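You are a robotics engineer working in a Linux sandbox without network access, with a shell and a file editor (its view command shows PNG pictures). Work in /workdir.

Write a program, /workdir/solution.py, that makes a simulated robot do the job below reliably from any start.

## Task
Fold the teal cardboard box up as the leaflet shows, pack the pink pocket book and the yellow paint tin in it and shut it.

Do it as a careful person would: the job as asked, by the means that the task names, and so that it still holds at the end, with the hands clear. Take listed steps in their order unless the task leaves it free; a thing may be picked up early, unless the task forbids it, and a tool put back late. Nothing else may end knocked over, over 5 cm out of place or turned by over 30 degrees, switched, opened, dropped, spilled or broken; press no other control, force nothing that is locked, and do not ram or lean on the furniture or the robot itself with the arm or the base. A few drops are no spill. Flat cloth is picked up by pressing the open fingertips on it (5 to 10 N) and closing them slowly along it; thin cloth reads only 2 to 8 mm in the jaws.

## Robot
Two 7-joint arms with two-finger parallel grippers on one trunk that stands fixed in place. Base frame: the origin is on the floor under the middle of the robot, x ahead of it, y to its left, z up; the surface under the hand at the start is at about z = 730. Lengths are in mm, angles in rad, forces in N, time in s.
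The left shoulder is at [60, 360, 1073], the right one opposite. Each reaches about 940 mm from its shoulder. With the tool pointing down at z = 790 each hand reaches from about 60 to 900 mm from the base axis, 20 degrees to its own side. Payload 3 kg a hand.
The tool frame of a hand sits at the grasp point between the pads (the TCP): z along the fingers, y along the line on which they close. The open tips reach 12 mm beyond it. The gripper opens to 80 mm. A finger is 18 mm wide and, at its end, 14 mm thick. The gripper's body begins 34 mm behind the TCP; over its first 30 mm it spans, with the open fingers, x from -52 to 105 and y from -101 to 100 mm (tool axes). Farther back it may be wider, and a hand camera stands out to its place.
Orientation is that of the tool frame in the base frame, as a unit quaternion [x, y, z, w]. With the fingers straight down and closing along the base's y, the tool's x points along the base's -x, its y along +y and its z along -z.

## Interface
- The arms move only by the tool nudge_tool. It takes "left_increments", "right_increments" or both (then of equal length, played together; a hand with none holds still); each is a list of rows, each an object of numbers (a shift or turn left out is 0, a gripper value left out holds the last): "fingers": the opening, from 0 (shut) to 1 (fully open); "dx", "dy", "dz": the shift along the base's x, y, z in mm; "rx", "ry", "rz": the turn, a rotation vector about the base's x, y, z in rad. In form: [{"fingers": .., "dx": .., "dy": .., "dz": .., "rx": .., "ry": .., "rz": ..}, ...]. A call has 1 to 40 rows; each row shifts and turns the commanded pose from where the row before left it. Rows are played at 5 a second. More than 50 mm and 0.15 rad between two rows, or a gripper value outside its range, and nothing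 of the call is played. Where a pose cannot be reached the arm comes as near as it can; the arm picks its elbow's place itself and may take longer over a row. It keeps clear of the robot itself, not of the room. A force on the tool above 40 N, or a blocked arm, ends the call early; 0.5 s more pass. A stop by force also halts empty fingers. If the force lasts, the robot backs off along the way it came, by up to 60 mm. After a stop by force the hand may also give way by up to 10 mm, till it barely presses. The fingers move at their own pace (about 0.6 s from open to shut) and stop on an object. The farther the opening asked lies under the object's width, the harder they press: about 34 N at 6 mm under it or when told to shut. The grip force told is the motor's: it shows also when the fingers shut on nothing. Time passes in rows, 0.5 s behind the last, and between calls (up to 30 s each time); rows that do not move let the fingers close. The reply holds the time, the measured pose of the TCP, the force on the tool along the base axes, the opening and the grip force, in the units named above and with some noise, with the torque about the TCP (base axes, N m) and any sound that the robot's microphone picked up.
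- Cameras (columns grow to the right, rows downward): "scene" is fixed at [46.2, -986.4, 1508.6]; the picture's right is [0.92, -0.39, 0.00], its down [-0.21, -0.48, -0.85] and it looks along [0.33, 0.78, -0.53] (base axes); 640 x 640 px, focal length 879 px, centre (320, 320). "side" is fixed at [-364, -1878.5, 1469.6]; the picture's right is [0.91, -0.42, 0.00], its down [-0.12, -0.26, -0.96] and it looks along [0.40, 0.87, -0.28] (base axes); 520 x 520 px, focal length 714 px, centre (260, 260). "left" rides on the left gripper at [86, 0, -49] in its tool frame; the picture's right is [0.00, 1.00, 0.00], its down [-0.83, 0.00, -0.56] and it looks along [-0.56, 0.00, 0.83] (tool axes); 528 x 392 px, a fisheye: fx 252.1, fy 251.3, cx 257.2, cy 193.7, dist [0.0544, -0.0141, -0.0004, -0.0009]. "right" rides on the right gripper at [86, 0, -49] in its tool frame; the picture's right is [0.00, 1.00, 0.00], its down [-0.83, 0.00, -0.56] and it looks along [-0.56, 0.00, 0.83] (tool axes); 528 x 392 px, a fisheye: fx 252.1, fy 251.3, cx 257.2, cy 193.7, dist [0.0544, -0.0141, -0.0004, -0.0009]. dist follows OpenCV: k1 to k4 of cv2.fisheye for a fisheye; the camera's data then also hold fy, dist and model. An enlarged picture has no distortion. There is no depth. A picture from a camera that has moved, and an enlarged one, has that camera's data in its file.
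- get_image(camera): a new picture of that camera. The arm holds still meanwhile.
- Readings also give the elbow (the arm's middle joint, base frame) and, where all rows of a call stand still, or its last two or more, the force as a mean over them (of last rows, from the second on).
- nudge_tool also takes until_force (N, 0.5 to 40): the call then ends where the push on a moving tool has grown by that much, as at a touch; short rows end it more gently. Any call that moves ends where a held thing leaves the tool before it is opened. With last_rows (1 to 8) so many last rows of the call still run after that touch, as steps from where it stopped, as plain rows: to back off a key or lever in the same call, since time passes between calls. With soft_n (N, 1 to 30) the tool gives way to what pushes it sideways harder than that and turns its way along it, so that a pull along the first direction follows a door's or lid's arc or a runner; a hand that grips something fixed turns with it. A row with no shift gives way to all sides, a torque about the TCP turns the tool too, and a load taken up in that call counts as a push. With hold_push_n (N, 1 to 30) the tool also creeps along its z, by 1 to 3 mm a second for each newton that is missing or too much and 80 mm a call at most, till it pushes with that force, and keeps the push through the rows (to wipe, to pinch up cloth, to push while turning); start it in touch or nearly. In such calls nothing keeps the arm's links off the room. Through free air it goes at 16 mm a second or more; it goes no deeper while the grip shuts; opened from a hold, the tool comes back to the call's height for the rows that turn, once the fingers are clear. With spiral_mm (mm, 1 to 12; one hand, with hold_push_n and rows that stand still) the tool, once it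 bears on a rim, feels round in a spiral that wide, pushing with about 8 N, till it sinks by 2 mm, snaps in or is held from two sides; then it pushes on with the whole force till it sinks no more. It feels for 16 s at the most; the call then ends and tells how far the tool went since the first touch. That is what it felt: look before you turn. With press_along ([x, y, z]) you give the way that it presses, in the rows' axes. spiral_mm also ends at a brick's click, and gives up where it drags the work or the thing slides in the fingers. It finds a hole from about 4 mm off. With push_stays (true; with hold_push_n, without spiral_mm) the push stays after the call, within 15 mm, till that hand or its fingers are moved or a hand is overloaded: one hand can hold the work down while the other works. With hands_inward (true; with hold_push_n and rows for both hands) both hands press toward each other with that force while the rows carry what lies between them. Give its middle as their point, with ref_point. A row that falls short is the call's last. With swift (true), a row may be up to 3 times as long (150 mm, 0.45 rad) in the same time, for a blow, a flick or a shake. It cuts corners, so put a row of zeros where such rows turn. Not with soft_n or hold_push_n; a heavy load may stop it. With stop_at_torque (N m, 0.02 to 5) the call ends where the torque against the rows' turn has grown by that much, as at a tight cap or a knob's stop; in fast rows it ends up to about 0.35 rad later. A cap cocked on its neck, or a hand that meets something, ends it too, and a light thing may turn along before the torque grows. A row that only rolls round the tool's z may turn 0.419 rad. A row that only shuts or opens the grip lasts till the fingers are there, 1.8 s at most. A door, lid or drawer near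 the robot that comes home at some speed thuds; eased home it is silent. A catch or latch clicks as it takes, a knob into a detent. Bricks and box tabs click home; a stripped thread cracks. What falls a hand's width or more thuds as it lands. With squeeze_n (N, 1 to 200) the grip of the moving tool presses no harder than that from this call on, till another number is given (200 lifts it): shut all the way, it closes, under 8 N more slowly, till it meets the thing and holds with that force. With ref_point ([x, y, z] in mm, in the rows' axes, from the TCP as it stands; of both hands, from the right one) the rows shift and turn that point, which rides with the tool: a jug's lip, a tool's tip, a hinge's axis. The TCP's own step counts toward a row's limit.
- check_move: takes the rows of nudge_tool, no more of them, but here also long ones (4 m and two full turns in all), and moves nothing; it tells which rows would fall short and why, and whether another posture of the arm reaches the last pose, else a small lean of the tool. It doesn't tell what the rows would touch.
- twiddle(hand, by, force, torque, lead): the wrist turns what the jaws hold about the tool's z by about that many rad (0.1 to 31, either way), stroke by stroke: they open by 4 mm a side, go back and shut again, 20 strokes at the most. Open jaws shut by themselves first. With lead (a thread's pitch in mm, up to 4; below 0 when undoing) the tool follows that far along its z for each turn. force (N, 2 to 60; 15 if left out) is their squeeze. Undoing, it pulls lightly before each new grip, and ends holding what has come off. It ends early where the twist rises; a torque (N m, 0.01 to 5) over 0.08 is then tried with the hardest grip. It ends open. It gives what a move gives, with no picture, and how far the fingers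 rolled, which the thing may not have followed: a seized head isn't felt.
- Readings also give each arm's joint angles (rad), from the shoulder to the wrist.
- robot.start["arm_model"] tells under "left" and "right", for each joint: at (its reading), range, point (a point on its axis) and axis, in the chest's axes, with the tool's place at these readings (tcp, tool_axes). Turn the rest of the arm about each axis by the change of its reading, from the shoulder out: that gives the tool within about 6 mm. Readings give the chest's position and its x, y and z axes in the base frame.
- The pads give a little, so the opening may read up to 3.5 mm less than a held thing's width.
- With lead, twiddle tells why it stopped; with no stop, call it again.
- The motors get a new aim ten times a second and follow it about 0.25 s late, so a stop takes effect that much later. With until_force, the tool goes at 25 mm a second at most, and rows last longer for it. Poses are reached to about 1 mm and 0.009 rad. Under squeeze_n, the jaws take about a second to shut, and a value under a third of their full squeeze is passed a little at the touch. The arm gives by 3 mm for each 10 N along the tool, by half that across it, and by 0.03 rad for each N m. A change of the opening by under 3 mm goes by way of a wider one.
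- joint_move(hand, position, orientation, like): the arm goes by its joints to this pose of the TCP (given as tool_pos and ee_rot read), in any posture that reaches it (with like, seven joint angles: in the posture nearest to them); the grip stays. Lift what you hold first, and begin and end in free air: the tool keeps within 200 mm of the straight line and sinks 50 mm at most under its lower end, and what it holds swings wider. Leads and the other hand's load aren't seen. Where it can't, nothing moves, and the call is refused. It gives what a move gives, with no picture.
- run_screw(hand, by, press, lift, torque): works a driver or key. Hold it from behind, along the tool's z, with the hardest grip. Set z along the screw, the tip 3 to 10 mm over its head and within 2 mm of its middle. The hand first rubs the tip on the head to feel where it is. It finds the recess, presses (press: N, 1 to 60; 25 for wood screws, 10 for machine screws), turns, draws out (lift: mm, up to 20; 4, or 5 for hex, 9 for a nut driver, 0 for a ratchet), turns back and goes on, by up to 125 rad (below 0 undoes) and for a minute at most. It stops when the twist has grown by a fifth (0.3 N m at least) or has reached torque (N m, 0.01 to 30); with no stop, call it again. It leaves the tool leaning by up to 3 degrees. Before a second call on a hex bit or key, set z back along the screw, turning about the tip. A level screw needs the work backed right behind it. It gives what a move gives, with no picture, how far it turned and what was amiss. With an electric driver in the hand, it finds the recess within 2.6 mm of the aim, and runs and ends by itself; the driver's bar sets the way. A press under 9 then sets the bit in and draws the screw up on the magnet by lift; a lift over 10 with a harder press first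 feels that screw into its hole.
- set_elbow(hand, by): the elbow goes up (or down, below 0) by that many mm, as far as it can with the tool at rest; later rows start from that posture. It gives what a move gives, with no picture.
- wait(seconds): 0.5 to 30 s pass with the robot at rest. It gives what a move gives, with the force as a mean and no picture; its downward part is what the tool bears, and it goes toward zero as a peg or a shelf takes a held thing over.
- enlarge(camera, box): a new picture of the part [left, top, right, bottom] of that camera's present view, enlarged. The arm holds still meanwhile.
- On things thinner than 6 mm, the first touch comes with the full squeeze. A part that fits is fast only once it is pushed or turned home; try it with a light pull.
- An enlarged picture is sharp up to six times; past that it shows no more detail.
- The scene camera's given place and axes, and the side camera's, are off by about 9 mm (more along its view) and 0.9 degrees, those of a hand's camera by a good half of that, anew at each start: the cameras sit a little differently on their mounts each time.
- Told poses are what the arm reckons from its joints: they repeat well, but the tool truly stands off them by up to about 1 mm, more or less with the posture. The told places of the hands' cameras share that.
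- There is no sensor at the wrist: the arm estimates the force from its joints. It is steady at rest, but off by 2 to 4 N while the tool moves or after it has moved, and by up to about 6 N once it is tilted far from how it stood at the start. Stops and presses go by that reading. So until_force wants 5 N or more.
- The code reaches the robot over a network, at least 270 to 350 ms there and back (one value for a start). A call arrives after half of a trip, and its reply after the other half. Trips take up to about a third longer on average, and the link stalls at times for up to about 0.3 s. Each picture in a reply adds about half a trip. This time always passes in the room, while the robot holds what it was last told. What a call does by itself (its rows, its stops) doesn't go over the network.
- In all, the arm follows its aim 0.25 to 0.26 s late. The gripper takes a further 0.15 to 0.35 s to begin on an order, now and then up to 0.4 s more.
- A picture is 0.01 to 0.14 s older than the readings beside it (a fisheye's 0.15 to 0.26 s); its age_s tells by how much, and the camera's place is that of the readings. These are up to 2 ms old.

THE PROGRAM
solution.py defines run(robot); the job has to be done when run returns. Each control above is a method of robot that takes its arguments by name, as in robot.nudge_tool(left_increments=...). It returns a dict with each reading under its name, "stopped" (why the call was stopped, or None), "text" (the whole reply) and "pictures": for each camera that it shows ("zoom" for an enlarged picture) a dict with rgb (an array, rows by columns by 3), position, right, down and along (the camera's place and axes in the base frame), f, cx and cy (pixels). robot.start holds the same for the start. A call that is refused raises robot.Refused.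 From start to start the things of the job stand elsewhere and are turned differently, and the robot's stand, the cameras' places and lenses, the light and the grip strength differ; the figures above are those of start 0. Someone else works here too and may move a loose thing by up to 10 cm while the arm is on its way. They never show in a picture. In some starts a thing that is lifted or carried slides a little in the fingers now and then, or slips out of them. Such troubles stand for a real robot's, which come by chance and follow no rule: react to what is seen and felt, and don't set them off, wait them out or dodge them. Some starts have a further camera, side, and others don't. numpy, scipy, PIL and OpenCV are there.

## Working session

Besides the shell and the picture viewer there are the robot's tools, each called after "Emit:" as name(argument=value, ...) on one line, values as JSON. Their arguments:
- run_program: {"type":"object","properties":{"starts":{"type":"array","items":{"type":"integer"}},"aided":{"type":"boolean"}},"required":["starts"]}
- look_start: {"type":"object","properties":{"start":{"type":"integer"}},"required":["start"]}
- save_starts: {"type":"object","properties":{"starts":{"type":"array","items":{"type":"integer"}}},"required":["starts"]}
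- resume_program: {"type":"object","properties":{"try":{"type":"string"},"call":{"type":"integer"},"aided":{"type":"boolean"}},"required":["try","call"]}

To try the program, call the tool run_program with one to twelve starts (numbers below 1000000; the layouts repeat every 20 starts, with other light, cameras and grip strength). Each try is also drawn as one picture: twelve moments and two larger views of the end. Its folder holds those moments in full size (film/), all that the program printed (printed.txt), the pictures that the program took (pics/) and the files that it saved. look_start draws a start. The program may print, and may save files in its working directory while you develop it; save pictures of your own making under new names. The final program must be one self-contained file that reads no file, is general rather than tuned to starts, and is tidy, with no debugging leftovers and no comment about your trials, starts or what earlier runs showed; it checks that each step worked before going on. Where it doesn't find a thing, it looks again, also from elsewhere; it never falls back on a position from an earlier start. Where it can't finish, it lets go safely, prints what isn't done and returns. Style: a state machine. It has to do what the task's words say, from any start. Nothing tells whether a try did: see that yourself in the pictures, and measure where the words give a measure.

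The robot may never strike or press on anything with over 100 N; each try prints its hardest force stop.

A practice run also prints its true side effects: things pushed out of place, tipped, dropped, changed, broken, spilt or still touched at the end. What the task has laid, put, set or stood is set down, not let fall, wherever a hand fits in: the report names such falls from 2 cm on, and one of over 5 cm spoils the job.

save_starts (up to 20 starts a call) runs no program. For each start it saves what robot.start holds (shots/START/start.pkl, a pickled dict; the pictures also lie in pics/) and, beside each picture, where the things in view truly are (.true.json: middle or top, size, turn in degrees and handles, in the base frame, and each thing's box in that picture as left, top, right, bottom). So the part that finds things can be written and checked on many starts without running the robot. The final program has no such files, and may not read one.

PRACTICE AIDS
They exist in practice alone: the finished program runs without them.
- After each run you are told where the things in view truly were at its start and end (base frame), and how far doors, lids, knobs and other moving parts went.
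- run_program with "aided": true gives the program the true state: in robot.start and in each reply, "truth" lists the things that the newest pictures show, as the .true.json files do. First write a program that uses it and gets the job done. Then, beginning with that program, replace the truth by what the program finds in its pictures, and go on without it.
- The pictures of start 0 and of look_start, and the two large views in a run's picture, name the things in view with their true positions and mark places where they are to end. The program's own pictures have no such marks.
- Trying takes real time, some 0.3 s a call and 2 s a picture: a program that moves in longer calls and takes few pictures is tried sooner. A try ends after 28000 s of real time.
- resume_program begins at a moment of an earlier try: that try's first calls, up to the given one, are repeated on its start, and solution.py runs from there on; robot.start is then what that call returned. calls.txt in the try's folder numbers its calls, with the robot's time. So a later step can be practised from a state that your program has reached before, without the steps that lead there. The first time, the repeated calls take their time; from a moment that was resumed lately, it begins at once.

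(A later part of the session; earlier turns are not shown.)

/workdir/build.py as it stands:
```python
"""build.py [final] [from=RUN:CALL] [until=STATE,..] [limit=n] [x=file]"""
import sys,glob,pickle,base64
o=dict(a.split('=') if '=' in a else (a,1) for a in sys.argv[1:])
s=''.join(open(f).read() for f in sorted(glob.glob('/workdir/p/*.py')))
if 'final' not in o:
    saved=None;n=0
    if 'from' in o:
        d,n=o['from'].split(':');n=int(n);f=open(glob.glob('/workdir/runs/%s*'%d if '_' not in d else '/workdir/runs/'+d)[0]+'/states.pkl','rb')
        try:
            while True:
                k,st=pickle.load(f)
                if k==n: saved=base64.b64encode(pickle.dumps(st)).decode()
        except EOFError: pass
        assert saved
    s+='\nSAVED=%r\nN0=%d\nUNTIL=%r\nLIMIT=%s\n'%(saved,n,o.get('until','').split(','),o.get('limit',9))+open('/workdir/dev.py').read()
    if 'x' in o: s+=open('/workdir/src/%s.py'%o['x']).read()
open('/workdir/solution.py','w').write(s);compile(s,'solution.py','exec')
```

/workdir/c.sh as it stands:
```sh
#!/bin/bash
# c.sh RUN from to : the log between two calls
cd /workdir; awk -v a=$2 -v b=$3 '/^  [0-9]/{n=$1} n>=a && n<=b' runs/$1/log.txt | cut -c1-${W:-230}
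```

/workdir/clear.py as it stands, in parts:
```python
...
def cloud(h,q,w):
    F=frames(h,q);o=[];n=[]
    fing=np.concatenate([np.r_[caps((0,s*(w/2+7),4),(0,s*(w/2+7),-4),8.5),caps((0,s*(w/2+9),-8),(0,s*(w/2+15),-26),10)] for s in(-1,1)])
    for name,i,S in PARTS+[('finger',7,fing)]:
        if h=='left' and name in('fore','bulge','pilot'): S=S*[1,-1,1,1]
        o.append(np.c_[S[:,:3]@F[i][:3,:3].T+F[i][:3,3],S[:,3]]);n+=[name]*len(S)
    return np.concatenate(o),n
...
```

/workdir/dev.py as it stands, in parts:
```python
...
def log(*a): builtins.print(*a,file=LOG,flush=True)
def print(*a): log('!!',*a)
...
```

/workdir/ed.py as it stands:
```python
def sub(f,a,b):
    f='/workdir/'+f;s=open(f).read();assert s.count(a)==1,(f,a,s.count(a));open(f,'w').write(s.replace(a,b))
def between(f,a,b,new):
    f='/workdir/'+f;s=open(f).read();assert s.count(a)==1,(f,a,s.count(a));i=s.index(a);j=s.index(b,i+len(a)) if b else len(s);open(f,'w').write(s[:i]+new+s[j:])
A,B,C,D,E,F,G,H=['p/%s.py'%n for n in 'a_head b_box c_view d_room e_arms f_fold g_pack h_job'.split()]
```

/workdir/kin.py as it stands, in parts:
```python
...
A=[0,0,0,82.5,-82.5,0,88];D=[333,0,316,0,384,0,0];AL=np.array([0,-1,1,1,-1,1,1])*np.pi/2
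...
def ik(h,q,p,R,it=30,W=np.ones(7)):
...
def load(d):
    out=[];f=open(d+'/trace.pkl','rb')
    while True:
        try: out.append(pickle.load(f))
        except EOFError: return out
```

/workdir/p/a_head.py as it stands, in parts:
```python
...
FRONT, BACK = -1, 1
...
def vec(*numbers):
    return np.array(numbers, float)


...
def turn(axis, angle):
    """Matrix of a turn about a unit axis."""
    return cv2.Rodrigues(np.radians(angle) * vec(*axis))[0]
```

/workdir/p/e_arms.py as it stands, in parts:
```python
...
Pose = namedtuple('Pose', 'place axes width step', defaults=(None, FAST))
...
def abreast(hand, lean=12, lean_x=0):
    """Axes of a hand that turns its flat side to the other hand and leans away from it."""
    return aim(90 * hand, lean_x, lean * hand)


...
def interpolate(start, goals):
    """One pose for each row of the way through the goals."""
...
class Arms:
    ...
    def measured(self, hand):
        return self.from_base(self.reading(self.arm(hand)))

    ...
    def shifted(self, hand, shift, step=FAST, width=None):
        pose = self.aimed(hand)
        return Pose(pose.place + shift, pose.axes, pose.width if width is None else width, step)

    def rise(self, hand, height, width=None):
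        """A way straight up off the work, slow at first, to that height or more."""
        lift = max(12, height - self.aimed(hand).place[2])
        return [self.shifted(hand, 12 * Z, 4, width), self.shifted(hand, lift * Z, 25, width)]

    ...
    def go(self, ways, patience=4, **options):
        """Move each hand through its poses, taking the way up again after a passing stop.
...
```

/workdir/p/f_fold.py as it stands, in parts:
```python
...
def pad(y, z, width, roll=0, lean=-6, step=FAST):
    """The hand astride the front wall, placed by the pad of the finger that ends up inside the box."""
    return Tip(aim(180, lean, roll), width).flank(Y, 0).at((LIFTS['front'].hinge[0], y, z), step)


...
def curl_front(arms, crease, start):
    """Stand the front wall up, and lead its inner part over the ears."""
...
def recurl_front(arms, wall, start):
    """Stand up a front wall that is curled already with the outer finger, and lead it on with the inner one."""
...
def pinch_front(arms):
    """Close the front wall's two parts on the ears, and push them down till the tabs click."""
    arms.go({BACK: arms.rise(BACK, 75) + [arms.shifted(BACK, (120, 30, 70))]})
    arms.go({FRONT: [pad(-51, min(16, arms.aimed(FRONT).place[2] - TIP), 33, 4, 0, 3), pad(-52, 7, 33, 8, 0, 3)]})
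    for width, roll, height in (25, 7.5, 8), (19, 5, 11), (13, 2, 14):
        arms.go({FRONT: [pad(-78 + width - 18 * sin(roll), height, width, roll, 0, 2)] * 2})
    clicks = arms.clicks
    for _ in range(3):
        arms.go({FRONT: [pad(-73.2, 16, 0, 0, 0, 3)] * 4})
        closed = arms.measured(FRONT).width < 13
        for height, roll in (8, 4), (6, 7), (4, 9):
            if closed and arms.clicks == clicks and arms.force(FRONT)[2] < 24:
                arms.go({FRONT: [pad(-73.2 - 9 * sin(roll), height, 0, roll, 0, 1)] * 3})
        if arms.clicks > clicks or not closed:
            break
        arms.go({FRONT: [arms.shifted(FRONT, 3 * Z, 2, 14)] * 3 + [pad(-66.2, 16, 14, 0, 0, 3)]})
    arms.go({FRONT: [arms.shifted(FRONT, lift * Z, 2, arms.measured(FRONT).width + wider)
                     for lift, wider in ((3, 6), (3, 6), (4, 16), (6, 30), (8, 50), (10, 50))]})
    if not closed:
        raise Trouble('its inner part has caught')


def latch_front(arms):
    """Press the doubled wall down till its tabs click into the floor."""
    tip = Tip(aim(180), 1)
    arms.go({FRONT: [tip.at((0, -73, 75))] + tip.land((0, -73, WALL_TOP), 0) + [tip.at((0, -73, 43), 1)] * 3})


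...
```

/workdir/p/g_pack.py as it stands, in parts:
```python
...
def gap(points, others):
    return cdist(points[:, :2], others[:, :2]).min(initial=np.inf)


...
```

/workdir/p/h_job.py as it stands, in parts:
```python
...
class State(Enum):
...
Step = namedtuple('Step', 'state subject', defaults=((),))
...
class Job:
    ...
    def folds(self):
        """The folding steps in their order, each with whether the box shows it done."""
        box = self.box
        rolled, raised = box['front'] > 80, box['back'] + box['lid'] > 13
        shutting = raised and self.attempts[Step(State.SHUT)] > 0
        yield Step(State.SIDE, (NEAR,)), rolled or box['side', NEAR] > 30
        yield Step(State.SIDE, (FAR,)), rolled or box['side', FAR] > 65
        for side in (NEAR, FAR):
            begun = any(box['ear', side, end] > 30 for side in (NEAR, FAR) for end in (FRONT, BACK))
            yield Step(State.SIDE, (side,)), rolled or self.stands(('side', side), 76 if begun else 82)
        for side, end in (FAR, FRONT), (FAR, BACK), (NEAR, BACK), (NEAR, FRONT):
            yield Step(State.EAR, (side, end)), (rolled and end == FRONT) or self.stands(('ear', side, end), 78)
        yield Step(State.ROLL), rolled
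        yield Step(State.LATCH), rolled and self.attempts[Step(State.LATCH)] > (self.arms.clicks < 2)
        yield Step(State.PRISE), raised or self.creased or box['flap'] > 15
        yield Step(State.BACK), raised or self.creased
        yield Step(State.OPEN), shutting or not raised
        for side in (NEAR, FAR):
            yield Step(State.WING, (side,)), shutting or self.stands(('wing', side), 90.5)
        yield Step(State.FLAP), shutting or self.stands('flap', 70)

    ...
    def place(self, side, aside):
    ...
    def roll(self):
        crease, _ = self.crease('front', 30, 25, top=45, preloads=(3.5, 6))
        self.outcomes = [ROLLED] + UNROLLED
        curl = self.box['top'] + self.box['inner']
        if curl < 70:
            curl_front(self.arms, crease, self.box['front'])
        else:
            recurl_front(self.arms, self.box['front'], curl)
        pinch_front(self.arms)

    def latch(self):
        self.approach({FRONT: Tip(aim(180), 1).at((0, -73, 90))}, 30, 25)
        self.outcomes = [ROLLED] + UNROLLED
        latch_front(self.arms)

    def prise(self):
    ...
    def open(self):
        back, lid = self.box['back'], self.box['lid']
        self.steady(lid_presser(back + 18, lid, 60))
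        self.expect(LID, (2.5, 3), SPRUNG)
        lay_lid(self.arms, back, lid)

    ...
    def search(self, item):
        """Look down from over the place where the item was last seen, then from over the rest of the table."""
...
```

```bash
cd /workdir && ./c.sh 092_start100 168 176; python3 - <<'E'
import kin,clear,numpy as np,glob,re
from scipy.spatial.transform import Rotation as R
for d in ['runs/092_start100','runs/091_start83','runs/083_start60','runs/083_start63','runs/082_start40','runs/092_start106','runs/092_start114']:
    L=open(d+'/log.txt').read();tr=kin.load(d);n0=int(re.search(r'== (\d+) t=\d+ LATCH',L)[1])
    i=max(i for i,x in enumerate(tr) if x[2]['n']<=n0 and x[0]=='nudge_tool');(_,k,r),(_,_,r0)=tr[i],tr[i-1]
    q={h:np.array(r0[h+'_joint angles']) for h in('left','right')};p={h:np.array(r0[h+'_tool_pos']) for h in q};A={h:R.from_quat(r0[h+'_ee_rot']) for h in q};o=[]
    for j in range(len(k['left_increments'])):
        for h in q:
            w=k[h+'_increments'][j];p[h]=p[h]+[w['dx'],w['dy'],w['dz']];A[h]=R.from_rotvec([w['rx'],w['ry'],w['rz']])*A[h];q[h]=kin.ik(h,q[h],p[h],A[h].as_matrix())[0]
        o.append(round(clear.gap(q['left'],80,q['right'],80)[0]))
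    print(d,'dt %.1f'%(r['clock']-r0['clock']),o,'\n   model',q['left'],q['right'],'\n   real ',np.array(r['left_joint angles']),np.array(r['right_joint angles']))
E
```

```text
  168 f[-43 -73 28] e[-0.6 0.4 -0.2] F[-2 0 -2] w14 | fr=90 in=99 ## heard: click, click
  169 f[-42 -73 28] e[-0.5 0.4 -0.2] F[-2 0 -2] w9 | to=80 in=100 z=1
  170 f[-42 -73 38] e[-0.1 0.1 -0.3] F[-2 -1 -2] w59 | in=99
== 170 t=394 INSPECT 
  171 b[332 74 80] e[0.2 -0. 0.4] F[0 0 -3] w59 |
  172 f[491 -151 170] e[0.8 -0.6 0.2] F[0 -1 0] w80 b[490 150 170] e[0.2 0.1 0.3] F[-1 -1 -2] w80 |
    fit 3 share 0.57 moved 3.8 (0.2s)
    fit 5 share 0.58 moved 0.4 (0.1s)
   seen fr=89.5 to=88.0(+8.0) in=91.0(-8.0) sN=89.0 eNf=89.5 eNb=85.1 sF=89.0 eFf=89.5 eFb=87.3(+2.0) x=372.2 y=1.3(-1.0) ya=-178.5 elb 440.0 -313.0
== 174 t=399 LATCH 
  175 JM left [0. 0.1 0.4 2.5 -0.1 0.6 -1.1] dq 0.01 t405 |
  176 f[0 -73 102] e[-0.2 -0.1 0.3] F[1 0 0] w0 |
    fit 3 share 0.66 moved 1.0 (0.1s)
runs/092_start100 dt 3.5 [74, 77, 82, 88, 96, 105, 115, 126, 138, 151, 164, 177, 185] 
   model [-0.93  0.45  1.35  2.43 -0.68  0.74 -0.64] [ 0.48  0.09 -0.02  2.47  0.01  0.59 -1.12] 
   real  [-0.94  0.46  1.36  2.43 -0.7   0.74 -0.62] [ 0.44  0.08  0.01  2.47  0.    0.58 -1.12]
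runs/091_start83 dt 3.5 [60, 64, 70, 77, 86, 96, 107, 120, 133, 137, 140, 145, 151] 
   model [-0.62  0.17  1.05  2.47 -0.26  0.6  -0.93] [ 0.46  0.08 -0.01  2.47  0.    0.59 -1.12] 
   real  [-0.66  0.2   1.09  2.46 -0.3   0.61 -0.9 ] [ 0.43  0.09  0.03  2.47  0.    0.59 -1.11]
runs/083_start60 dt 3.5 [61, 65, 71, 78, 87, 97, 108, 120, 134, 145, 149, 155, 163] 
   model [-0.8   0.27  1.22  2.45 -0.42  0.64 -0.82] [ 0.46  0.08 -0.01  2.47  0.    0.59 -1.11] 
   real  [-0.82  0.29  1.24  2.45 -0.47  0.65 -0.78] [ 0.43  0.08  0.02  2.48 -0.    0.58 -1.11]
runs/083_start63 dt 3.4 [43, 48, 55, 63, 74, 85, 98, 112, 127, 127, 129, 132, 138] 
   model [-0.25  0.11  0.7   2.47 -0.12  0.59 -1.04] [ 0.45  0.08  0.    2.47 -0.01  0.59 -1.11] 
   real  [-0.21  0.1   0.65  2.47 -0.11  0.59 -1.04] [ 0.41  0.08  0.04  2.47 -0.    0.59 -1.11]
runs/082_start40 dt 3.5 [50, 54, 61, 69, 78, 89, 101, 115, 129, 141, 145, 150, 157] 
   model [-0.73  0.22  1.15  2.46 -0.35  0.63 -0.87] [ 0.45  0.08  0.    2.47 -0.    0.59 -1.12] 
   real  [-0.75  0.23  1.17  2.46 -0.37  0.62 -0.85] [ 0.46  0.08 -0.01  2.47 -0.01  0.59 -1.11]
runs/092_start106 dt 3.4 [91, 95, 100, 106, 113, 121, 130, 127, 125, 125, 126, 129, 132] 
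   model [ 0.06  0.09  0.39  2.47 -0.06  0.59 -1.07] [ 0.34  0.09  0.11  2.46 -0.01  0.6  -1.11] 
   real  [ 0.04  0.09  0.4   2.47 -0.06  0.59 -1.08] [ 0.34  0.09  0.12  2.47 -0.02  0.59 -1.11]
runs/092_start114 dt 3.4 [95, 99, 105, 112, 120, 129, 138, 146, 146, 148, 151, 157] 
   model [ 0.05  0.09  0.4   2.47 -0.06  0.59 -1.07] [-0.65  0.19  1.08  2.46 -0.29  0.61 -0.91] 
   real  [ 0.04  0.09  0.4   2.47 -0.06  0.59 -1.07] [-0.67  0.2   1.09  2.46 -0.3   0.62 -0.91]
```

```bash
cd /workdir && cat mock.py; for nf in 189/556 189/620 240/600; do LAY=0 WALL=510 OMP_NUM_THREADS=1 python3 mock.py $nf 1 10 2>&1 | cut -c1-200; echo; done
```

```text
"""dry run of the job with ideal perception: Python errors, reach and arm gaps. mock.py x0 mirror [gap]"""
import sys,os,pickle,glob,numpy as np
sys.path.insert(0,'/workdir')
import kin,clear
from scipy.spatial.transform import Rotation as Rot
for f in sorted(glob.glob('/workdir/p/*.py')): exec(compile(open(f).read(),f,'exec'))
near,foot=map(float,sys.argv[1].split('/'));x0=near+160;mir=int(sys.argv[2]);GAP=float(sys.argv[3]) if len(sys.argv)>3 else 12
st=pickle.load(open('/workdir/shots/16/start.pkl','rb'))
WALL=float(os.environ.get('WALL',545))
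class R:
    class Refused(Exception): pass
    def __init__(s): s.start=st;s.s={k:v for k,v in st.items() if k!='pictures'};s.s.update(text='',stopped=None);s.t=0;s.n=0;s.out=[]
    def nudge_tool(s,**k):
        n=max(len(k.get(h+'_increments',[])) for h in('left','right'));best=(999,);s.n+=1;bad=set()
        for i in range(n):
            for h in('left','right'):
                if h+'_increments' not in k: continue
                w=k[h+'_increments'][i];d=[w[a] for a in('dx','dy','dz')];r=[w[a] for a in('rx','ry','rz')]
                assert np.linalg.norm(d)<50 and np.linalg.norm(r)<.15
                s.s[h+'_tool_pos']=np.array(s.s[h+'_tool_pos'])+d
                Q=Rot.from_rotvec(r)*Rot.from_quat(s.s[h+'_ee_rot']);s.s[h+'_ee_rot']=Q.as_quat()
                s.s[h+'_width']=80*w['fingers'] or s.shut
                s.s[h+'_joint angles'],e=kin.ik(h,s.s[h+'_joint angles'],s.s[h+'_tool_pos'],Q.as_matrix())
                if e>1e-3:
                    q=s.s[h+'_joint angles'];s.s[h+'_joint angles'],e=kin.ik(h,q,s.s[h+'_tool_pos'],Q.as_matrix(),W=1.*(np.minimum(q-kin.LO,kin.HI-q)>1e-3))
                if e>2e-3: bad.add(h)
                if h=='left' and (i%3==2 or i==n-1) and clear.cloud(h,s.s[h+'_joint angles'],80)[0][:,1::2].sum(1).max()>WALL: bad.add('elbow');s.ymax=max(getattr(s,'ymax',0),clear.cloud(h,s.s[h+'_joint angles'],80)[0][:,1::2].sum(1).max())
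            if i%2 or i==n-1:
                c,nn=clear.cloud('right',s.s['right_joint angles'],80);dd=np.hypot(np.maximum(0,near+205-c[:,0]),np.maximum(0,c[:,1]+340))-c[:,3]+14*(np.array(nn)=='fore')
                if dd.min()<float(os.environ.get("SHELF",8)): s.shelf=min(getattr(s,'shelf',0) or (99,),(dd.min(),nn[dd.argmin()],s.n))
            if i%3==2 or i==n-1: best=min(best,clear.gap(s.s['left_joint angles'],s.s['left_width'],s.s['right_joint angles'],s.s['right_width'])+(i+1,n))
        if bad: s.out.append('c%d %s unreachable'%(s.n,bad))
        if best[0]<GAP and not {best[1],best[2]}<={'body','block'}: s.out.append('c%d %.0f %s/%s @%d/%d'%(s.n,*best))
        s.t+=.9+.2*n
        if os.environ.get('Q'): s.out.append('c%d%s'%(s.n,np.round(s.s[os.environ['Q']+'_joint angles'][:4],2)))
        return dict(s.s)
    def joint_move(s,hand,position,orientation,like):
        h=hand;s.s[h+'_tool_pos']=np.array(position);s.s[h+'_ee_rot']=orientation;s.t+=2
        s.s[h+'_joint angles'],e=kin.ik(h,like,position,Rot.from_quat(orientation).as_matrix())
        if e>2e-3 or np.abs(s.s[h+'_joint angles']-like).max()>.2: s.out.append('JM %s bad'%h)
        g=clear.gap(s.s['left_joint angles'],s.s['left_width'],s.s['right_joint angles'],s.s['right_width'])
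        if g[0]<max(GAP,12) and GAP>-99: s.out.append('JM %s %.0f %s/%s'%(h,*g))
        if os.environ.get('V'): s.out.append('%s%s'%(h[0],np.round(like,1)))
        return dict(s.s)
    def wait(s,seconds): s.t+=seconds;return dict(s.s)
r=R();r.prev='';job=Job(r);r.shut=3
job.box=Box({'x':x0+30,'y':0,'yaw':20 if mir>0 else 160});job.table=Table(near,foot,-310,542,np.array([[foot,y,730] for y in range(-150,200,10)]))
job.spots={BOOK:Spot(vec(x0-20,465,730),-47,True),TIN:Spot(vec(x0+110,350,730),100,True)}
Arms.view=lambda s,h:None
def fit_box(views,box,*a,**k): return box,1
def stray_card(*a): return 0
def likeliest(v,b): return b[0]
def locate(v,item,*a): return job.spots[item]
def search_box(v,b,y): return b
_p=Crease.pick;Crease.pick=lambda s,**k:_p(s,**k) or True
if os.environ.get('LAY'):
    import json;T={}
    for f in glob.glob('/workdir/shots/%s/pics/*.true.json'%os.environ['LAY']):
        d=json.load(open(f));T.update({t['name']:t for t in (d if isinstance(d,list) else d.get('things',d))})
    job.spots={i:Spot(vec(*T[n]['centre'][:2],730),T[n]['yaw'],True) for i,n in((BOOK,'pink pocket book'),(TIN,'yellow paint tin'))}
    b=T['teal cardboard box'];job.box=Box({'x':b['centre'][0],'y':b['centre'][1],'yaw':b['yaw']})
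if os.environ.get('NOPACK'):
    job.packed={BOOK,TIN};job.spots={i:berth(job.box,SLOTS[i]) for i in job.packed};in_the_way=lambda *a:False;in_box=lambda *a:True
def wrapped(state):
    f=getattr(job,state.name.lower())
    def g(*a):
        r.n=0;r.out=[];r.shut=a[0].width if state.name=='CARRY' else 3
        if state.name=='LATCH': job.arms.clicks=2
        o=f(*a)
        if getattr(r,'ymax',0): r.out.append('Y%.0f'%r.ymax);r.ymax=0
        if getattr(r,'shelf',0): r.out.append('Y0[%.0f,%s,c%d]'%r.shelf);r.shelf=0
        nm='I'+r.prev if state.name=='INSPECT' else state.name;r.prev=state.name
        if r.out: print(nm,[getattr(x,'name',x) for x in a],'; '.join(r.out))
        return o
    setattr(job,state.name.lower(),g)
for state in State:
    if state is not State.DONE: wrapped(state)
if os.environ.get('SS'): SPLAY_BY_SHELF=(0,1),(float(os.environ['SS']),)*2
if os.environ.get('AB'): ASIDE[State.BACK]=int(os.environ['AB'])
if os.environ.get('FLIP'): job.box=job.box.changed({'yaw':job.box['yaw']+180})
job.run();print('%.0f s'%r.t,sum(job.attempts.values()),'steps')
PLACE [-1, None] Y0[-13,fore,c2]
SIDE [1] Y0[1,elbow,c3]
IROLL [] c2 {'elbow'} unreachable; Y566
BACK [] Y0[0,cam,c1]
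FLAP [] Y0[5,fore,c3]
IFLAP [] Y0[3,fore,c2]
SHUT [] Y0[3,cam,c5]
The box is folded, packed and shut.
916 s 63 steps

PLACE [-1, None] Y0[-13,fore,c2]
SIDE [1] Y0[-1,elbow,c3]
IROLL [] c2 {'elbow'} unreachable; Y566
BACK [] Y0[0,cam,c1]
FLAP [] Y0[5,fore,c3]
IFLAP [] Y0[3,fore,c2]
SHUT [] Y0[3,cam,c5]
The box is folded, packed and shut.
871 s 59 steps

SHUT [] c7 {'elbow'} unreachable; Y510
The box is folded, packed and shut.
826 s 55 steps
```

```bash
cd /workdir && cat > tmp/t3.py <<'E'
import sys;sys.path.insert(0,'/workdir')
import kin,clear,numpy as np,glob,re
for f in sorted(glob.glob('/workdir/p/*.py')): exec(compile(open(f).read(),f,'exec'))
R=Rotation
tr={x[2]['n']:x[2] for x in kin.load('runs/092_start100')};r=tr[170]
def sim(q,start,goals):
    m=0
    for p in interpolate(start,goals):
        q=kin.ik('left',q,p.place,p.axes)[0];c=clear.cloud('left',q,80)[0];m=max(m,(c[:,1]+c[:,3]).max())
    return q,m
A=R.from_quat(r['left_ee_rot']).as_matrix();p0=np.array(r['left_tool_pos']);G=Pose(vec(490,150,900),abreast(1,0),80)
for dx,dy in((0,0),(-27,0),(-27,-15),(-27,15),(60,0)):
    s=Pose(p0+(dx,dy,0),A,80);q=sim(np.array(r['left_joint angles']),Pose(p0,A),[s])[0];o=[]
    for w in((0,0,42),(0,80,42),(60,80,42),(130,80,42),(100,40,42),(0,80,130),(0,0,130)):
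        o.append(round(sim(q,s,[s._replace(place=s.place+(0,0,42)),s._replace(place=s.place+w),G])[1]))
    o.append(round(sim(q,s,[s._replace(place=s.place+(0,0,42)),G._replace(axes=A),G])[1]))
    print(dx,dy,o)
E
python3 tmp/t3.py
```

```text
0 0 [547, 543, 541, 540, 542, 448, 463, 527]
-27 0 [547, 543, 540, 539, 541, 442, 445, 528]
-27 -15 [549, 546, 542, 541, 543, 473, 458, 528]
-27 15 [546, 536, 538, 538, 540, 447, 463, 528]
60 0 [545, 542, 541, 540, 542, 450, 500, 524]
```

```bash
cd /workdir && python3 - <<'E'
from ed import *
sub(F,"""    arms.go({BACK: arms.rise(BACK, 75) + [arms.shifted(BACK, (120, 30, 70))]})
    arms.go({FRONT: [pad(-51""","""    arms.go({FRONT: [pad(-51""")
sub(F,"closed = arms.measured(FRONT).width < 13","closed = arms.measured(FRONT).width < 20")
sub(F,"""                     for lift, wider in ((3, 6), (3, 6), (4, 16), (6, 30), (8, 50), (10, 50))]})
""","""                     for lift, wider in ((3, 6), (3, 6), (4, 16), (6, 30), (8, 50), (10, 50))]})
    arms.go({FRONT: arms.rise(FRONT, 170)})
""")
sub(F,"""    clicks = arms.clicks
    for _ in range(3):""","""    for _ in range(3):""")
sub(F,"arms.clicks == clicks and","not arms.clicks and")
sub(F,"if arms.clicks > clicks or not closed:","if arms.clicks or not closed:")
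sub(H,"""        curl = self.box['top'] + self.box['inner']
        if curl < 70:
            curl_front(self.arms, crease, self.box['front'])
        else:
            recurl_front(self.arms, self.box['front'], curl)
        pinch_front(self.arms)
""","""        arms, curl = self.arms, self.box['top'] + self.box['inner']
        arms.clicks = 0
        if curl < 70:
            curl_front(arms, crease, self.box['front'])
        else:
            recurl_front(arms, self.box['front'], curl)
        arms.go({BACK: arms.rise(BACK, 75) + [arms.shifted(BACK, (120, 30, 70))]})
        pinch_front(arms)
""")
sub(H,"""        latch_front(self.arms)
""","""        if not self.arms.clicks:
            self.arms.go({FRONT: [pad(-51, 65, 33, 4, 0)] * 3})
            pinch_front(self.arms)
        latch_front(self.arms)
""")
sub(H,"rolled and self.attempts[Step(State.LATCH)] > (self.arms.clicks < 2)","rolled and self.attempts[Step(State.LATCH)] > 0 and self.arms.clicks > 0")
E
sed -i "s/if state.name=='LATCH': job.arms.clicks=2/if state.name=='LATCH' and job.attempts[Step(state)]>1: job.arms.clicks=2/" mock.py
for nf in 189/556 240/600; do LAY=0 WALL=505 OMP_NUM_THREADS=1 python3 mock.py $nf 1 25 2>&1 | grep -E 'ROLL|LATCH|box|Error' | cut -c1-200; echo; done;  LAY=14 WALL=505 OMP_NUM_THREADS=1 python3 mock.py 189/556 1 25 2>&1 | grep -E 'ROLL|LATCH|box|Error' | cut -c1-200; python3 build.py from=092_start109:162 until=PLACE limit=3
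```

```text
IROLL [] c1 {'elbow'} unreachable; Y581
The box is folded, packed and shut.

The box is folded, packed and shut.

ROLL [] Y0[3,l6,c7]
The box is folded, packed and shut.
```

Emit:
resume_program(try="092_start109", call=162, aided=true)

```text
start 109: the program ran to its end; ended at 454 s after 36 calls; force stops 0; side effects: none; picture: runs/093_start109/film.png
truly, at the start (base frame, mm): teal cardboard box middle [587.0, 21.0, 731.0], turned 134.0 degrees; pink pocket book middle [443.0, 374.0, 740.0], turned -128.0 degrees; teal cardboard box inside top [586.0, 20.0, 733.0], turned 134.0 degrees; yellow paint tin middle [608.0, 332.0, 739.0], turned 35.0 degrees; teal cardboard box left side middle [660.0, -55.0, 731.0], turned to -0.0 degrees (shut 90.0, open 0.0); teal cardboard box left back ear middle [588.0, -124.0, 731.0], turned to 0.0 degrees (shut 90.0, open 0.0); teal cardboard box left front ear middle [734.0, 16.0, 731.0], turned to -0.0 degrees (shut 90.0, open 0.0); teal cardboard box back wall middle [514.0, -49.0, 731.0], turned to -0.0 degrees (shut 90.0, open 0.0); teal cardboard box front wall middle [660.0, 91.0, 731.0], turned to -0.0 degrees (shut 90.0, open 0.0); teal cardboard box wall top middle [680.0, 110.0, 731.0], turned to -0.0 degrees (shut 90.0, open 0.0); teal cardboard box inner wall middle [699.0, 129.0, 731.0], turned to 0.0 degrees (shut 90.0, open 0.0); teal cardboard box left lid wing middle [509.0, -186.0, 731.0], turned to 0.0 degrees (shut 90.0, open 0.0); teal cardboard box right side middle [514.0, 97.0, 731.0], turned to 0.0 degrees (shut 90.0, open 0.0); teal cardboard box lid middle [446.0, -115.0, 731.0], turned to 0.0 degrees (shut 90.0, open 0.0); teal cardboard box right back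 ear middle [442.0, 28.0, 731.0], turned to 0.0 degrees (shut 90.0, open 0.0); teal cardboard box right front ear middle [588.0, 168.0, 731.0], turned to -0.0 degrees (shut 90.0, open 0.0)
truly, at the end (base frame, mm): teal cardboard box middle [482.0, 21.0, 732.0], turned 177.0 degrees; pink pocket book middle [443.0, 406.0, 740.0], turned -128.0 degrees; teal cardboard box inside top [482.0, 20.0, 733.0], turned 177.0 degrees; yellow paint tin middle [608.0, 332.0, 739.0], turned 35.0 degrees; teal cardboard box wall top middle [485.0, 95.0, 780.0], turned to 86.3 degrees (shut 90.0, open 0.0); teal cardboard box front wall middle [485.0, 98.0, 756.0], turned to 89.4 degrees (shut 90.0, open 0.0); teal cardboard box inner wall middle [485.0, 91.0, 756.0], turned to 92.8 degrees (shut 90.0, open 0.0); teal cardboard box left front ear middle [538.0, 92.0, 756.0], turned to 89.6 degrees (shut 90.0, open 0.0); teal cardboard box right front ear middle [433.0, 97.0, 756.0], turned to 89.6 degrees (shut 90.0, open 0.0); teal cardboard box lid middle [473.0, -175.0, 731.0], turned to 0.0 degrees (shut 90.0, open 0.0); teal cardboard box left back ear middle [533.0, -57.0, 756.0], turned to 85.0 degrees (shut 90.0, open 0.0); teal cardboard box back wall middle [477.0, -79.0, 732.0], turned to -0.0 degrees (shut 90.0, open 0.0); teal cardboard box right back ear middle [423.0, -52.0, 756.0], turned to 84.0 degrees (shut 90.0, open 0.0); teal cardboard box left lid wing middle [568.0, -182.0, 732.0], turned to 0.1 degrees (shut 90.0, open 0.0); teal cardboard box right lid wing middle [377.0, -173.0, 732.0], turned to 0.2 degrees (shut 90.0, open 0.0); teal cardboard box lid flap middle [469.0, -265.0, 732.0], turned to 0.1 degrees (shut 90.0, open 0.0)
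truly, parts that move: teal cardboard box left side turns from 90 (shut) to 0 (open) degrees: -0 at the start, -0 to 143.8 on the way, 89.1 at the end; teal cardboard box left back ear turns from 90 (shut) to 0 (open) degrees: 0 at the start, -17 to 85.7 on the way, 85 at the end; teal cardboard box left front ear turns from 90 (shut) to 0 (open) degrees: -0 at the start, -16.6 to 92.5 on the way, 89.6 at the end; teal cardboard box back wall turns from 90 (shut) to 0 (open) degrees: -0 at the start, -0.1 to 1.4 on the way, -0 at the end; teal cardboard box front wall turns from 90 (shut) to 0 (open) degrees: -0 at the start, -0 to 90.6 on the way, 89.4 at the end; teal cardboard box wall top turns from 90 (shut) to 0 (open) degrees: -0 at the start, -0 to 98.3 on the way, 86.3 at the end; teal cardboard box inner wall turns from 90 (shut) to 0 (open) degrees: 0 at the start, -0.7 to 107.7 on the way, 92.8 at the end; teal cardboard box left lid wing turns from 90 (shut) to 0 (open) degrees: 0 at the start, 0 to 0.1 on the way, 0.1 at the end
```

```bash
cd /workdir && ./c.sh 093_start109 173 200;  LAY=0 WALL=505 Q=left OMP_NUM_THREADS=1 python3 mock.py 189/556 1 25 2>&1 | grep -E 'ROLL|LATCH' | cut -c1-900
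```

```text
  173 f[-36 -65 38] e[-0.5 1. 2.6] F[0 2 5] w29 b[7 75 15] e[3.4 -0.3 11.4] F[-1 4 26] w80 | fr=91 to=98 in=42 eFf=92 eNf=92 sF=90 sN=90
  174 b[124 106 75] e[0.7 0.7 1.2] F[1 -2 0] w80 | in=44 eFf=91 eNf=91
  175 f[-42 -66 23] e[0.1 0.3 1.3] F[-1 0 4] w34 | x=481 y=27 in=53
  176 f[-42 -66 23] e[-0.1 0. 0.9] F[-1 0 1] w29 | y=24 to=97 in=60 z=1
  177 f[-42 -68 25] e[-0.1 0.7 1. ] F[0 0 3] w24 | fr=89 to=90 in=72 eFf=90 eNf=90 sF=89 sN=89
  178 f[-42 -72 27] e[0.2 0.1 0.8] F[0 2 1] w18 | to=78 in=89 ba=1.1 ti=1 z=2
  179 f[-42 -73 29] e[-0.2 0.2 0.5] F[-1 1 0] w11 | y=23 fr=90 to=70 in=107 sF=88 sN=88
  180 f[-42 -73 24] e[0.2 0. 4.2] F[-4 -1 11] w10 | y=22 to=72 ba=0.0 ti=0 z=0
  181 f[-42 -73 24] e[0.3 0.1 6. ] F[-5 -2 17] w10 | to=76 in=104
  182 f[-42 -72 24] e[0.4 0.2 7.7] F[-6 -3 21] w11 | to=79 in=101
  183 f[-42 -73 28] e[0.3 0.3 -0.1] F[-2 1 0] w14 | in=100 ## heard: click, click
  184 f[-42 -73 28] e[0.3 0.5 -0.2] F[-2 1 0] w9 | in=101 z=1
  185 f[-42 -73 38] e[0.2 0.4 0. ] F[-1 1 -1] w60 | in=100
  186 f[-43 -74 170] e[-0.8 -0.3 0.3] F[1 1 -1] w60 |
== 186 t=432 INSPECT 
  187 f[490 -151 172] e[0.1 -0.9 1.6] F[1 2 0] w80 b[490 149 171] e[-0.4 -0.9 0.9] F[-1 -1 0] w80 |
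    fit 3 share 0.74 moved 4.9 (0.2s)
    fit 5 share 0.75 moved 0.4 (0.1s)
   seen fr=89.5 to=88.0(+8.5) in=91.0(-8.5) sN=89.0 eNf=89.5 eNb=85.7(+1.7) sF=89.0 eFf=89.5 eFb=86.0 x=482.8(+1.1) y=19.4(-2.2) ya=177.1 elb 327.0 -315.0
== 189 t=436 LATCH 
  190 JM left [0. 0.1 0.4 2.5 -0.1 0.6 -1.1] dq 0.01 t440 |
  191 f[0 -73 103] e[-0.2 0.1 0.5] F[-1 2 0] w0 |
    fit 3 share 0.60 moved 1.0 (0.1s)
  194 f[0 -72 63] e[0.5 0.7 8.2] F[-5 -1 18] w0 | to=86 in=93 z=0
== 194 t=448 INSPECT 
  195 b[486 92 80] e[-0.4 0.1 0.2] F[-2 -1 -1] w0 | z=1
  196 f[490 -151 171] e[0.3 -0.8 1.3] F[0 1 0] w80 b[490 149 170] e[0. -0.7 0.3] F[0 -1 0] w79 |
    fit 3 share 0.77 moved 0.2 (0.2s)
    fit 5 share 0.77 moved 0.3 (0.1s)
   seen fr=89.5 to=88.0(+1.7) in=91.0(-1.8) sN=89.0 eNf=89.5 eNb=85.4 sF=89.0 eFf=89.5 eFb=85.6 x=482.7(+1.0) y=19.5(-1.9) ya=177.1 elb 325.0 -315.0
== 198 t=453 PLACE [0, 154]
halted
ROLL [] c1[0.06 0.06 0.3  2.94]; c2[0.06 0.06 0.3  2.94]; c3[0.13 0.38 0.18 2.72]; c4[0.14 0.38 0.19 2.71]; c5[0.1  0.06 0.42 2.9 ]; c6[0.11 0.21 0.21 2.84]; c7[-0.18  0.02  0.85  2.89]; c8[0.16 0.41 0.48 2.61]; c9[0.16 0.41 0.48 2.61]; c10[0.12 0.48 0.59 2.57]; c11[0.11 0.48 0.59 2.57]; c12[0.09 0.47 0.58 2.6 ]; c13[0.08 0.46 0.56 2.62]; c14[0.07 0.45 0.55 2.63]; c15[0.1  0.47 0.55 2.6 ]; c16[0.11 0.48 0.57 2.58]; c17[0.13 0.49 0.57 2.57]; c18[0.07 0.45 0.55 2.63]; c19[0.07 0.45 0.55 2.63]; c20[0.1  0.47 0.55 2.6 ]; c21[0.11 0.48 0.57 2.58]; c22[0.13 0.49 0.57 2.57]; c23[0.07 0.45 0.55 2.63]; c24[0.07 0.45 0.55 2.63]; c25[0.1  0.47 0.55 2.6 ]; c26[0.11 0.48 0.57 2.58]; c27[0.13 0.49 0.57 2.57]; c28[0.07 0.45 0.55 2.63]; c29[0.03 0.42 0.6  2.65]; c30[-1.3   0.32  2.05  2.76]
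IROLL [] c1 {'elbow'} unreachable; c1[-0.99  0.61  1.41  2.41]; Y581
LATCH [] c1[0.33 0.13 0.4  2.7 ]; c2[0.45 0.18 0.35 2.72]; c3[0.62 0.38 0.16 2.62]; c4[0.62 0.38 0.16 2.62]; c5[0.6  0.37 0.16 2.65]; c6[0.57 0.36 0.16 2.68]; c7[0.54 0.36 0.16 2.7 ]; c8[0.6  0.38 0.13 2.66]; c9[0.63 0.39 0.13 2.64]; c10[0.64 0.39 0.13 2.62]; c11[0.55 0.36 0.16 2.7 ]; c12[0.55 0.36 0.16 2.7 ]; c13[0.61 0.38 0.13 2.66]; c14[0.63 0.39 0.13 2.64]; c15[0.65 0.39 0.13 2.62]; c16[0.55 0.36 0.16 2.7 ]; c17[0.55 0.36 0.16 2.7 ]; c18[0.61 0.38 0.13 2.66]; c19[0.64 0.39 0.12 2.64]; c20[0.66 0.39 0.12 2.62]; c21[0.56 0.36 0.16 2.7 ]; c22[0.51 0.32 0.21 2.72]; c23[ 0.24 -0.21  0.65  2.78]; c24[0.23 0.32 0.42 2.64]
ILATCH [] c1[0.13 0.24 0.55 2.67]; c2[-0.5   0.15  0.93  2.47]
LATCH [] c1[0.33 0.13 0.4  2.7 ]; c2[0.42 0.3  0.26 2.66]
ILATCH [] c1[0.35 0.21 0.36 2.68]; c2[-0.12  0.1   0.57  2.47]
```

```bash
cd /workdir && cat > tmp/t3.py <<'E'
import sys;sys.path.insert(0,'/workdir')
import kin,clear,numpy as np,glob,re,pickle
for f in sorted(glob.glob('/workdir/p/*.py')): exec(compile(open(f).read(),f,'exec'))
R=Rotation
def sim(q,start,goals):
    m=0
    for p in interpolate(start,goals):
        q=kin.ik('left',q,p.place,p.axes)[0];c=clear.cloud('left',q,80)[0];m=max(m,(c[:,1]+c[:,3]).max())
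    return q,m
G=Pose(vec(490,150,900),abreast(1,0),80);S=[]
for d in '092_start100 091_start83 083_start60 083_start63 082_start40 091_start89'.split():
    L=open('runs/'+d+'/log.txt').read();n=int(re.findall(r'== (\d+) t=\d+ INSPECT',L[L.index(' ROLL'):])[0]);r={x[2]['n']:x[2] for x in kin.load('runs/'+d)}[n]
    A=R.from_quat(r['left_ee_rot']).as_matrix();p0=np.array(r['left_tool_pos']);q=np.array(r['left_joint angles']);S.append((Pose(p0,A,80),q))
    if d[-1]=='0': s=Pose(p0-(27,0,0),A,80);S.append((s,sim(q,Pose(p0,A),[s])[0]))
print([tuple(np.round(s.place[:2]).astype(int).tolist()) for s,q in S])
for w in((0,0,42),(0,60,90),(0,100,90),(0,140,90),(0,100,130),(0,140,130),(40,100,130),(40,60,130),(60,0,130),(80,140,130),(-30,100,90)):
    print(w,[round(sim(q,s,[s._replace(place=s.place+(0,0,42)),s._replace(place=s.place+w),G])[1]) for s,q in S])
for a in 10,20,-10,-20:
    print('roll',a,[round(sim(q,s,[s._replace(place=s.place+(0,0,42)),s._replace(place=s.place+(30,30,80),axes=turn(X,a)@s.axes),G])[1]) for s,q in S])
print('turn first',[round(sim(q,s,[s._replace(place=s.place+(0,0,42)),G._replace(place=s.place+(20,60,80)),G])[1]) for s,q in S])
E
python3 tmp/t3.py
```

```text
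[(331, 74), (304, 74), (348, 77), (331, 73), (304, 73), (364, 78), (341, 73), (314, 73), (457, 97)]
(0, 0, 42) [547, 547, 480, 509, 505, 451, 497, 492, 443]
(0, 60, 90) [445, 452, 451, 457, 453, 441, 456, 451, 438]
(0, 100, 90) [469, 444, 448, 456, 453, 439, 451, 449, 438]
(0, 140, 90) [461, 443, 446, 451, 449, 438, 448, 445, 449]
(0, 100, 130) [451, 446, 445, 452, 447, 436, 447, 445, 441]
(0, 140, 130) [457, 440, 443, 448, 447, 440, 445, 443, 452]
(40, 100, 130) [459, 444, 448, 454, 452, 439, 451, 448, 440]
(40, 60, 130) [467, 456, 451, 460, 454, 440, 455, 452, 437]
(60, 0, 130) [508, 478, 458, 471, 462, 444, 466, 460, 439]
(80, 140, 130) [475, 462, 450, 456, 451, 445, 452, 449, 451]
(-30, 100, 90) [441, 446, 446, 457, 446, 437, 448, 447, 436]
roll 10 [491, 479, 454, 464, 460, 443, 462, 458, 437]
roll 20 [473, 468, 450, 458, 455, 441, 456, 454, 435]
roll -10 [568, 562, 513, 546, 547, 454, 524, 519, 446]
roll -20 [588, 590, 563, 581, 586, 494, 569, 574, 463]
turn first [554, 558, 500, 526, 527, 461, 517, 516, 460]
```

```bash
cd /workdir && python3 - <<'E'
from ed import *
sub(F,"arms.go({FRONT: arms.rise(FRONT, 170)})","arms.go({FRONT: arms.rise(FRONT, 80) + [arms.shifted(FRONT, (0, -80, 100))]})")
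E
for nf in 189/556 240/600; do LAY=0 WALL=490 OMP_NUM_THREADS=1 python3 mock.py $nf 1 25 2>&1 | grep -E 'ROLL|LATCH|box|Error' | cut -c1-200; done; python3 build.py from=092_start109:184 until=PLACE limit=3
```

```text
ROLL [] c7 {'elbow'} unreachable; c30 {'elbow'} unreachable; Y551
IROLL [] c1 {'elbow'} unreachable; Y588
The box is folded, packed and shut.
The box is folded, packed and shut.
```

Emit:
resume_program(try="092_start109", call=184, aided=true)

```text
start 109: the program ran to its end; ended at 465 s after 19 calls; force stops 0; side effects: none; picture: runs/094_start109/film.png
truly, at the start (base frame, mm): teal cardboard box middle [587.0, 21.0, 731.0], turned 134.0 degrees; pink pocket book middle [443.0, 374.0, 740.0], turned -128.0 degrees; teal cardboard box inside top [586.0, 20.0, 733.0], turned 134.0 degrees; yellow paint tin middle [608.0, 332.0, 739.0], turned 35.0 degrees; teal cardboard box left side middle [660.0, -55.0, 731.0], turned to -0.0 degrees (shut 90.0, open 0.0); teal cardboard box left back ear middle [588.0, -124.0, 731.0], turned to 0.0 degrees (shut 90.0, open 0.0); teal cardboard box left front ear middle [734.0, 16.0, 731.0], turned to -0.0 degrees (shut 90.0, open 0.0); teal cardboard box back wall middle [514.0, -49.0, 731.0], turned to -0.0 degrees (shut 90.0, open 0.0); teal cardboard box front wall middle [660.0, 91.0, 731.0], turned to -0.0 degrees (shut 90.0, open 0.0); teal cardboard box wall top middle [680.0, 110.0, 731.0], turned to -0.0 degrees (shut 90.0, open 0.0); teal cardboard box inner wall middle [699.0, 129.0, 731.0], turned to 0.0 degrees (shut 90.0, open 0.0); teal cardboard box left lid wing middle [509.0, -186.0, 731.0], turned to 0.0 degrees (shut 90.0, open 0.0); teal cardboard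 box right side middle [514.0, 97.0, 731.0], turned to 0.0 degrees (shut 90.0, open 0.0); teal cardboard box lid middle [446.0, -115.0, 731.0], turned to 0.0 degrees (shut 90.0, open 0.0); teal cardboard box right back ear middle [442.0, 28.0, 731.0], turned to 0.0 degrees (shut 90.0, open 0.0); teal cardboard box right front ear middle [588.0, 168.0, 731.0], turned to -0.0 degrees (shut 90.0, open 0.0)
truly, at the end (base frame, mm): teal cardboard box middle [481.0, 20.0, 732.0], turned 177.0 degrees; pink pocket book middle [443.0, 406.0, 740.0], turned -128.0 degrees; teal cardboard box inside top [481.0, 19.0, 733.0], turned 177.0 degrees; yellow paint tin middle [608.0, 332.0, 739.0], turned 35.0 degrees; teal cardboard box wall top middle [485.0, 94.0, 780.0], turned to 85.6 degrees (shut 90.0, open 0.0); teal cardboard box front wall middle [485.0, 97.0, 756.0], turned to 89.4 degrees (shut 90.0, open 0.0); teal cardboard box inner wall middle [485.0, 90.0, 756.0], turned to 93.5 degrees (shut 90.0, open 0.0); teal cardboard box left front ear middle [538.0, 91.0, 756.0], turned to 89.6 degrees (shut 90.0, open 0.0); teal cardboard box right front ear middle [432.0, 97.0, 756.0], turned to 89.6 degrees (shut 90.0, open 0.0); teal cardboard box lid middle [470.0, -176.0, 731.0], turned to 0.0 degrees (shut 90.0, open 0.0); teal cardboard box left back ear middle [532.0, -58.0, 756.0], turned to 85.0 degrees (shut 90.0, open 0.0); teal cardboard box back wall middle [476.0, -80.0, 732.0], turned to -0.0 degrees (shut 90.0, open 0.0); teal cardboard box right back ear middle [422.0, -53.0, 756.0], turned to 84.0 degrees (shut 90.0, open 0.0); teal cardboard box left lid wing middle [565.0, -184.0, 732.0], turned to 0.1 degrees (shut 90.0, open 0.0); teal cardboard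 box right lid wing middle [375.0, -173.0, 732.0], turned to 0.2 degrees (shut 90.0, open 0.0); teal cardboard box lid flap middle [465.0, -266.0, 732.0], turned to 0.1 degrees (shut 90.0, open 0.0)
truly, parts that move: teal cardboard box left side turns from 90 (shut) to 0 (open) degrees: -0 at the start, -0 to 90.6 on the way, 89 at the end; teal cardboard box left back ear turns from 90 (shut) to 0 (open) degrees: 0 at the start, 0 to 85.6 on the way, 85 at the end; teal cardboard box left front ear turns from 90 (shut) to 0 (open) degrees: -0 at the start, -0 to 92.5 on the way, 89.6 at the end; teal cardboard box back wall turns from 90 (shut) to 0 (open) degrees: -0 at the start, -0.4 to 1.3 on the way, -0 at the end; teal cardboard box front wall turns from 90 (shut) to 0 (open) degrees: -0 at the start, -0 to 90.6 on the way, 89.4 at the end; teal cardboard box wall top turns from 90 (shut) to 0 (open) degrees: -0 at the start, -0 to 98.3 on the way, 85.6 at the end; teal cardboard box inner wall turns from 90 (shut) to 0 (open) degrees: 0 at the start, -0.3 to 107.6 on the way, 93.5 at the end; teal cardboard box left lid wing turns from 90 (shut) to 0 (open) degrees: 0 at the start, 0 to 0.1 on the way, 0.1 at the end
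```

```bash
cd /workdir && ./c.sh 094_start109 173 220
```

```text
  185 JM left [-0. 0.1 0.5 2.5 -0.1 0.6 -1.1] dq 0.02 t427 | x=481 y=23 ya=177 fr=89 to=71 in=103 eFf=90 eFb=85 eNf=90 eNb=84 z=1
  186 f[0 -72 103] e[-0.3 0.9 0.9] F[0 1 0] w0 | sF=88 sN=88
    fit 3 share 0.63 moved 1.3 (0.1s)
  189 f[-42 -66 79] e[-0.2 0.4 0.8] F[0 2 0] w33 |
  190 f[-42 -66 22] e[-0.1 0.8 0.6] F[-1 3 0] w33 |
  191 f[-42 -66 22] e[0.1 0.4 0.6] F[0 2 0] w25 | y=21 z=0
  192 f[-42 -69 24] e[-0. 0.4 -0.1] F[-1 2 0] w19 | y=18
  193 f[-41 -72 27] e[0.7 -0.1 0.4] F[-1 1 -1] w14 | y=22 z=1
  194 f[-42 -73 29] e[0.3 0.4 0.4] F[-1 2 -1] w9 | y=21 to=73 in=108 z=3
  195 f[-42 -72 25] e[0.2 0.7 5.3] F[-4 0 12] w10 | fr=90 to=76 in=104 z=0
  196 f[-41 -72 25] e[0.6 0.8 7. ] F[-3 -2 18] w10 | to=79 in=101 ## heard: click, click
  197 f[-42 -72 28] e[-0.1 0.4 -0.1] F[0 3 0] w60 | fr=90 in=100
  198 f[-42 -152 128] e[0.1 0.5 -0.3] F[0 0 -2] w60 |
  199 f[0 -71 63] e[0.2 2.1 8.2] F[-6 0 17] w0 | to=85 in=94
== 199 t=459 INSPECT 
  200 b[485 94 80] e[-0.5 -0.1 0.5] F[0 -1 0] w0 | z=1
  201 f[490 -151 172] e[0. -1. 1.5] F[0 1 0] w80 b[490 150 170] e[0.4 -0.1 -0.1] F[-1 -1 0] w80 |
    fit 3 share 0.78 moved 4.0 (0.2s)
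    fit 5 share 0.79 moved 0.2 (0.1s)
   seen fr=89.5 to=88.0(+2.4) in=91.0(-2.5) sN=89.0 eNf=89.5 eNb=85.7(+1.7) sF=89.0 eFf=89.5 eFb=85.8 x=482.1(+1.2) y=18.3(-2.1) ya=176.6 elb 323.0 -314.0
== 203 t=464 PLACE [0, 154]
halted
```

```bash
cd /workdir && python3 - <<'E'
from ed import *
sub(F,"[arms.shifted(FRONT, (0, -80, 100))]})","[eval(__import__('os').environ['WP'])]})")
E
for wp in "pad(-130,125,60,0,0)" "pad(-130,125,60,-20,0)" "pad(-130,125,60,20,0)" "pad(-90,100,60,20,0)" "pad(-90,100,60,20,15)" "pad(-90,100,60,0,15)" "pad(-130,125,60,15,10)"; do echo "$wp: $(for nf in 189/556 240/600 240/633; do WP=$wp LAY=0 WALL=455 OMP_NUM_THREADS=1 python3 mock.py $nf 1 20 2>&1 | grep -E 'ROLL|LATCH|Error' | sed "s/{'elbow'} unreachable//g" | tr '\n' ' '; echo -n '| '; done)" & done; wait
```

```text
pad(-90,100,60,20,0): ROLL [] c7 ; Y494 IROLL [] c1 ; Y469 | | | 
pad(-130,125,60,15,10): ROLL [] c7 ; Y494 IROLL [] c1 ; Y467 ILATCH [] c2 ; Y459 | | | 
pad(-130,125,60,-20,0): ROLL [] c7 ; c30 ; Y588 IROLL [] c1 ; Y625 | ROLL [] c30 ; Y518 IROLL [] c1 ; Y499 ILATCH [] c2 ; Y469 | ROLL [] c30 ; Y459 ILATCH [] c2 ; Y474 | 
pad(-130,125,60,0,0): ROLL [] c7 ; c30 ; Y553 IROLL [] c1 ; Y583 ILATCH [] c2 ; Y475 | ILATCH [] c2 ; Y456 | | 
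pad(-90,100,60,0,15): ROLL [] c7 ; c30 ; Y494 IROLL [] c1 ; Y568 ILATCH [] c2 ; Y458 | IROLL [] c1 ; Y466 | IROLL [] c1 ; Y457 | 
pad(-130,125,60,20,0): ROLL [] c7 ; Y494 IROLL [] c1 ; Y459 | | | 
pad(-90,100,60,20,15): ROLL [] c7 ; Y494 IROLL [] c1 ; Y542 | | | 
```

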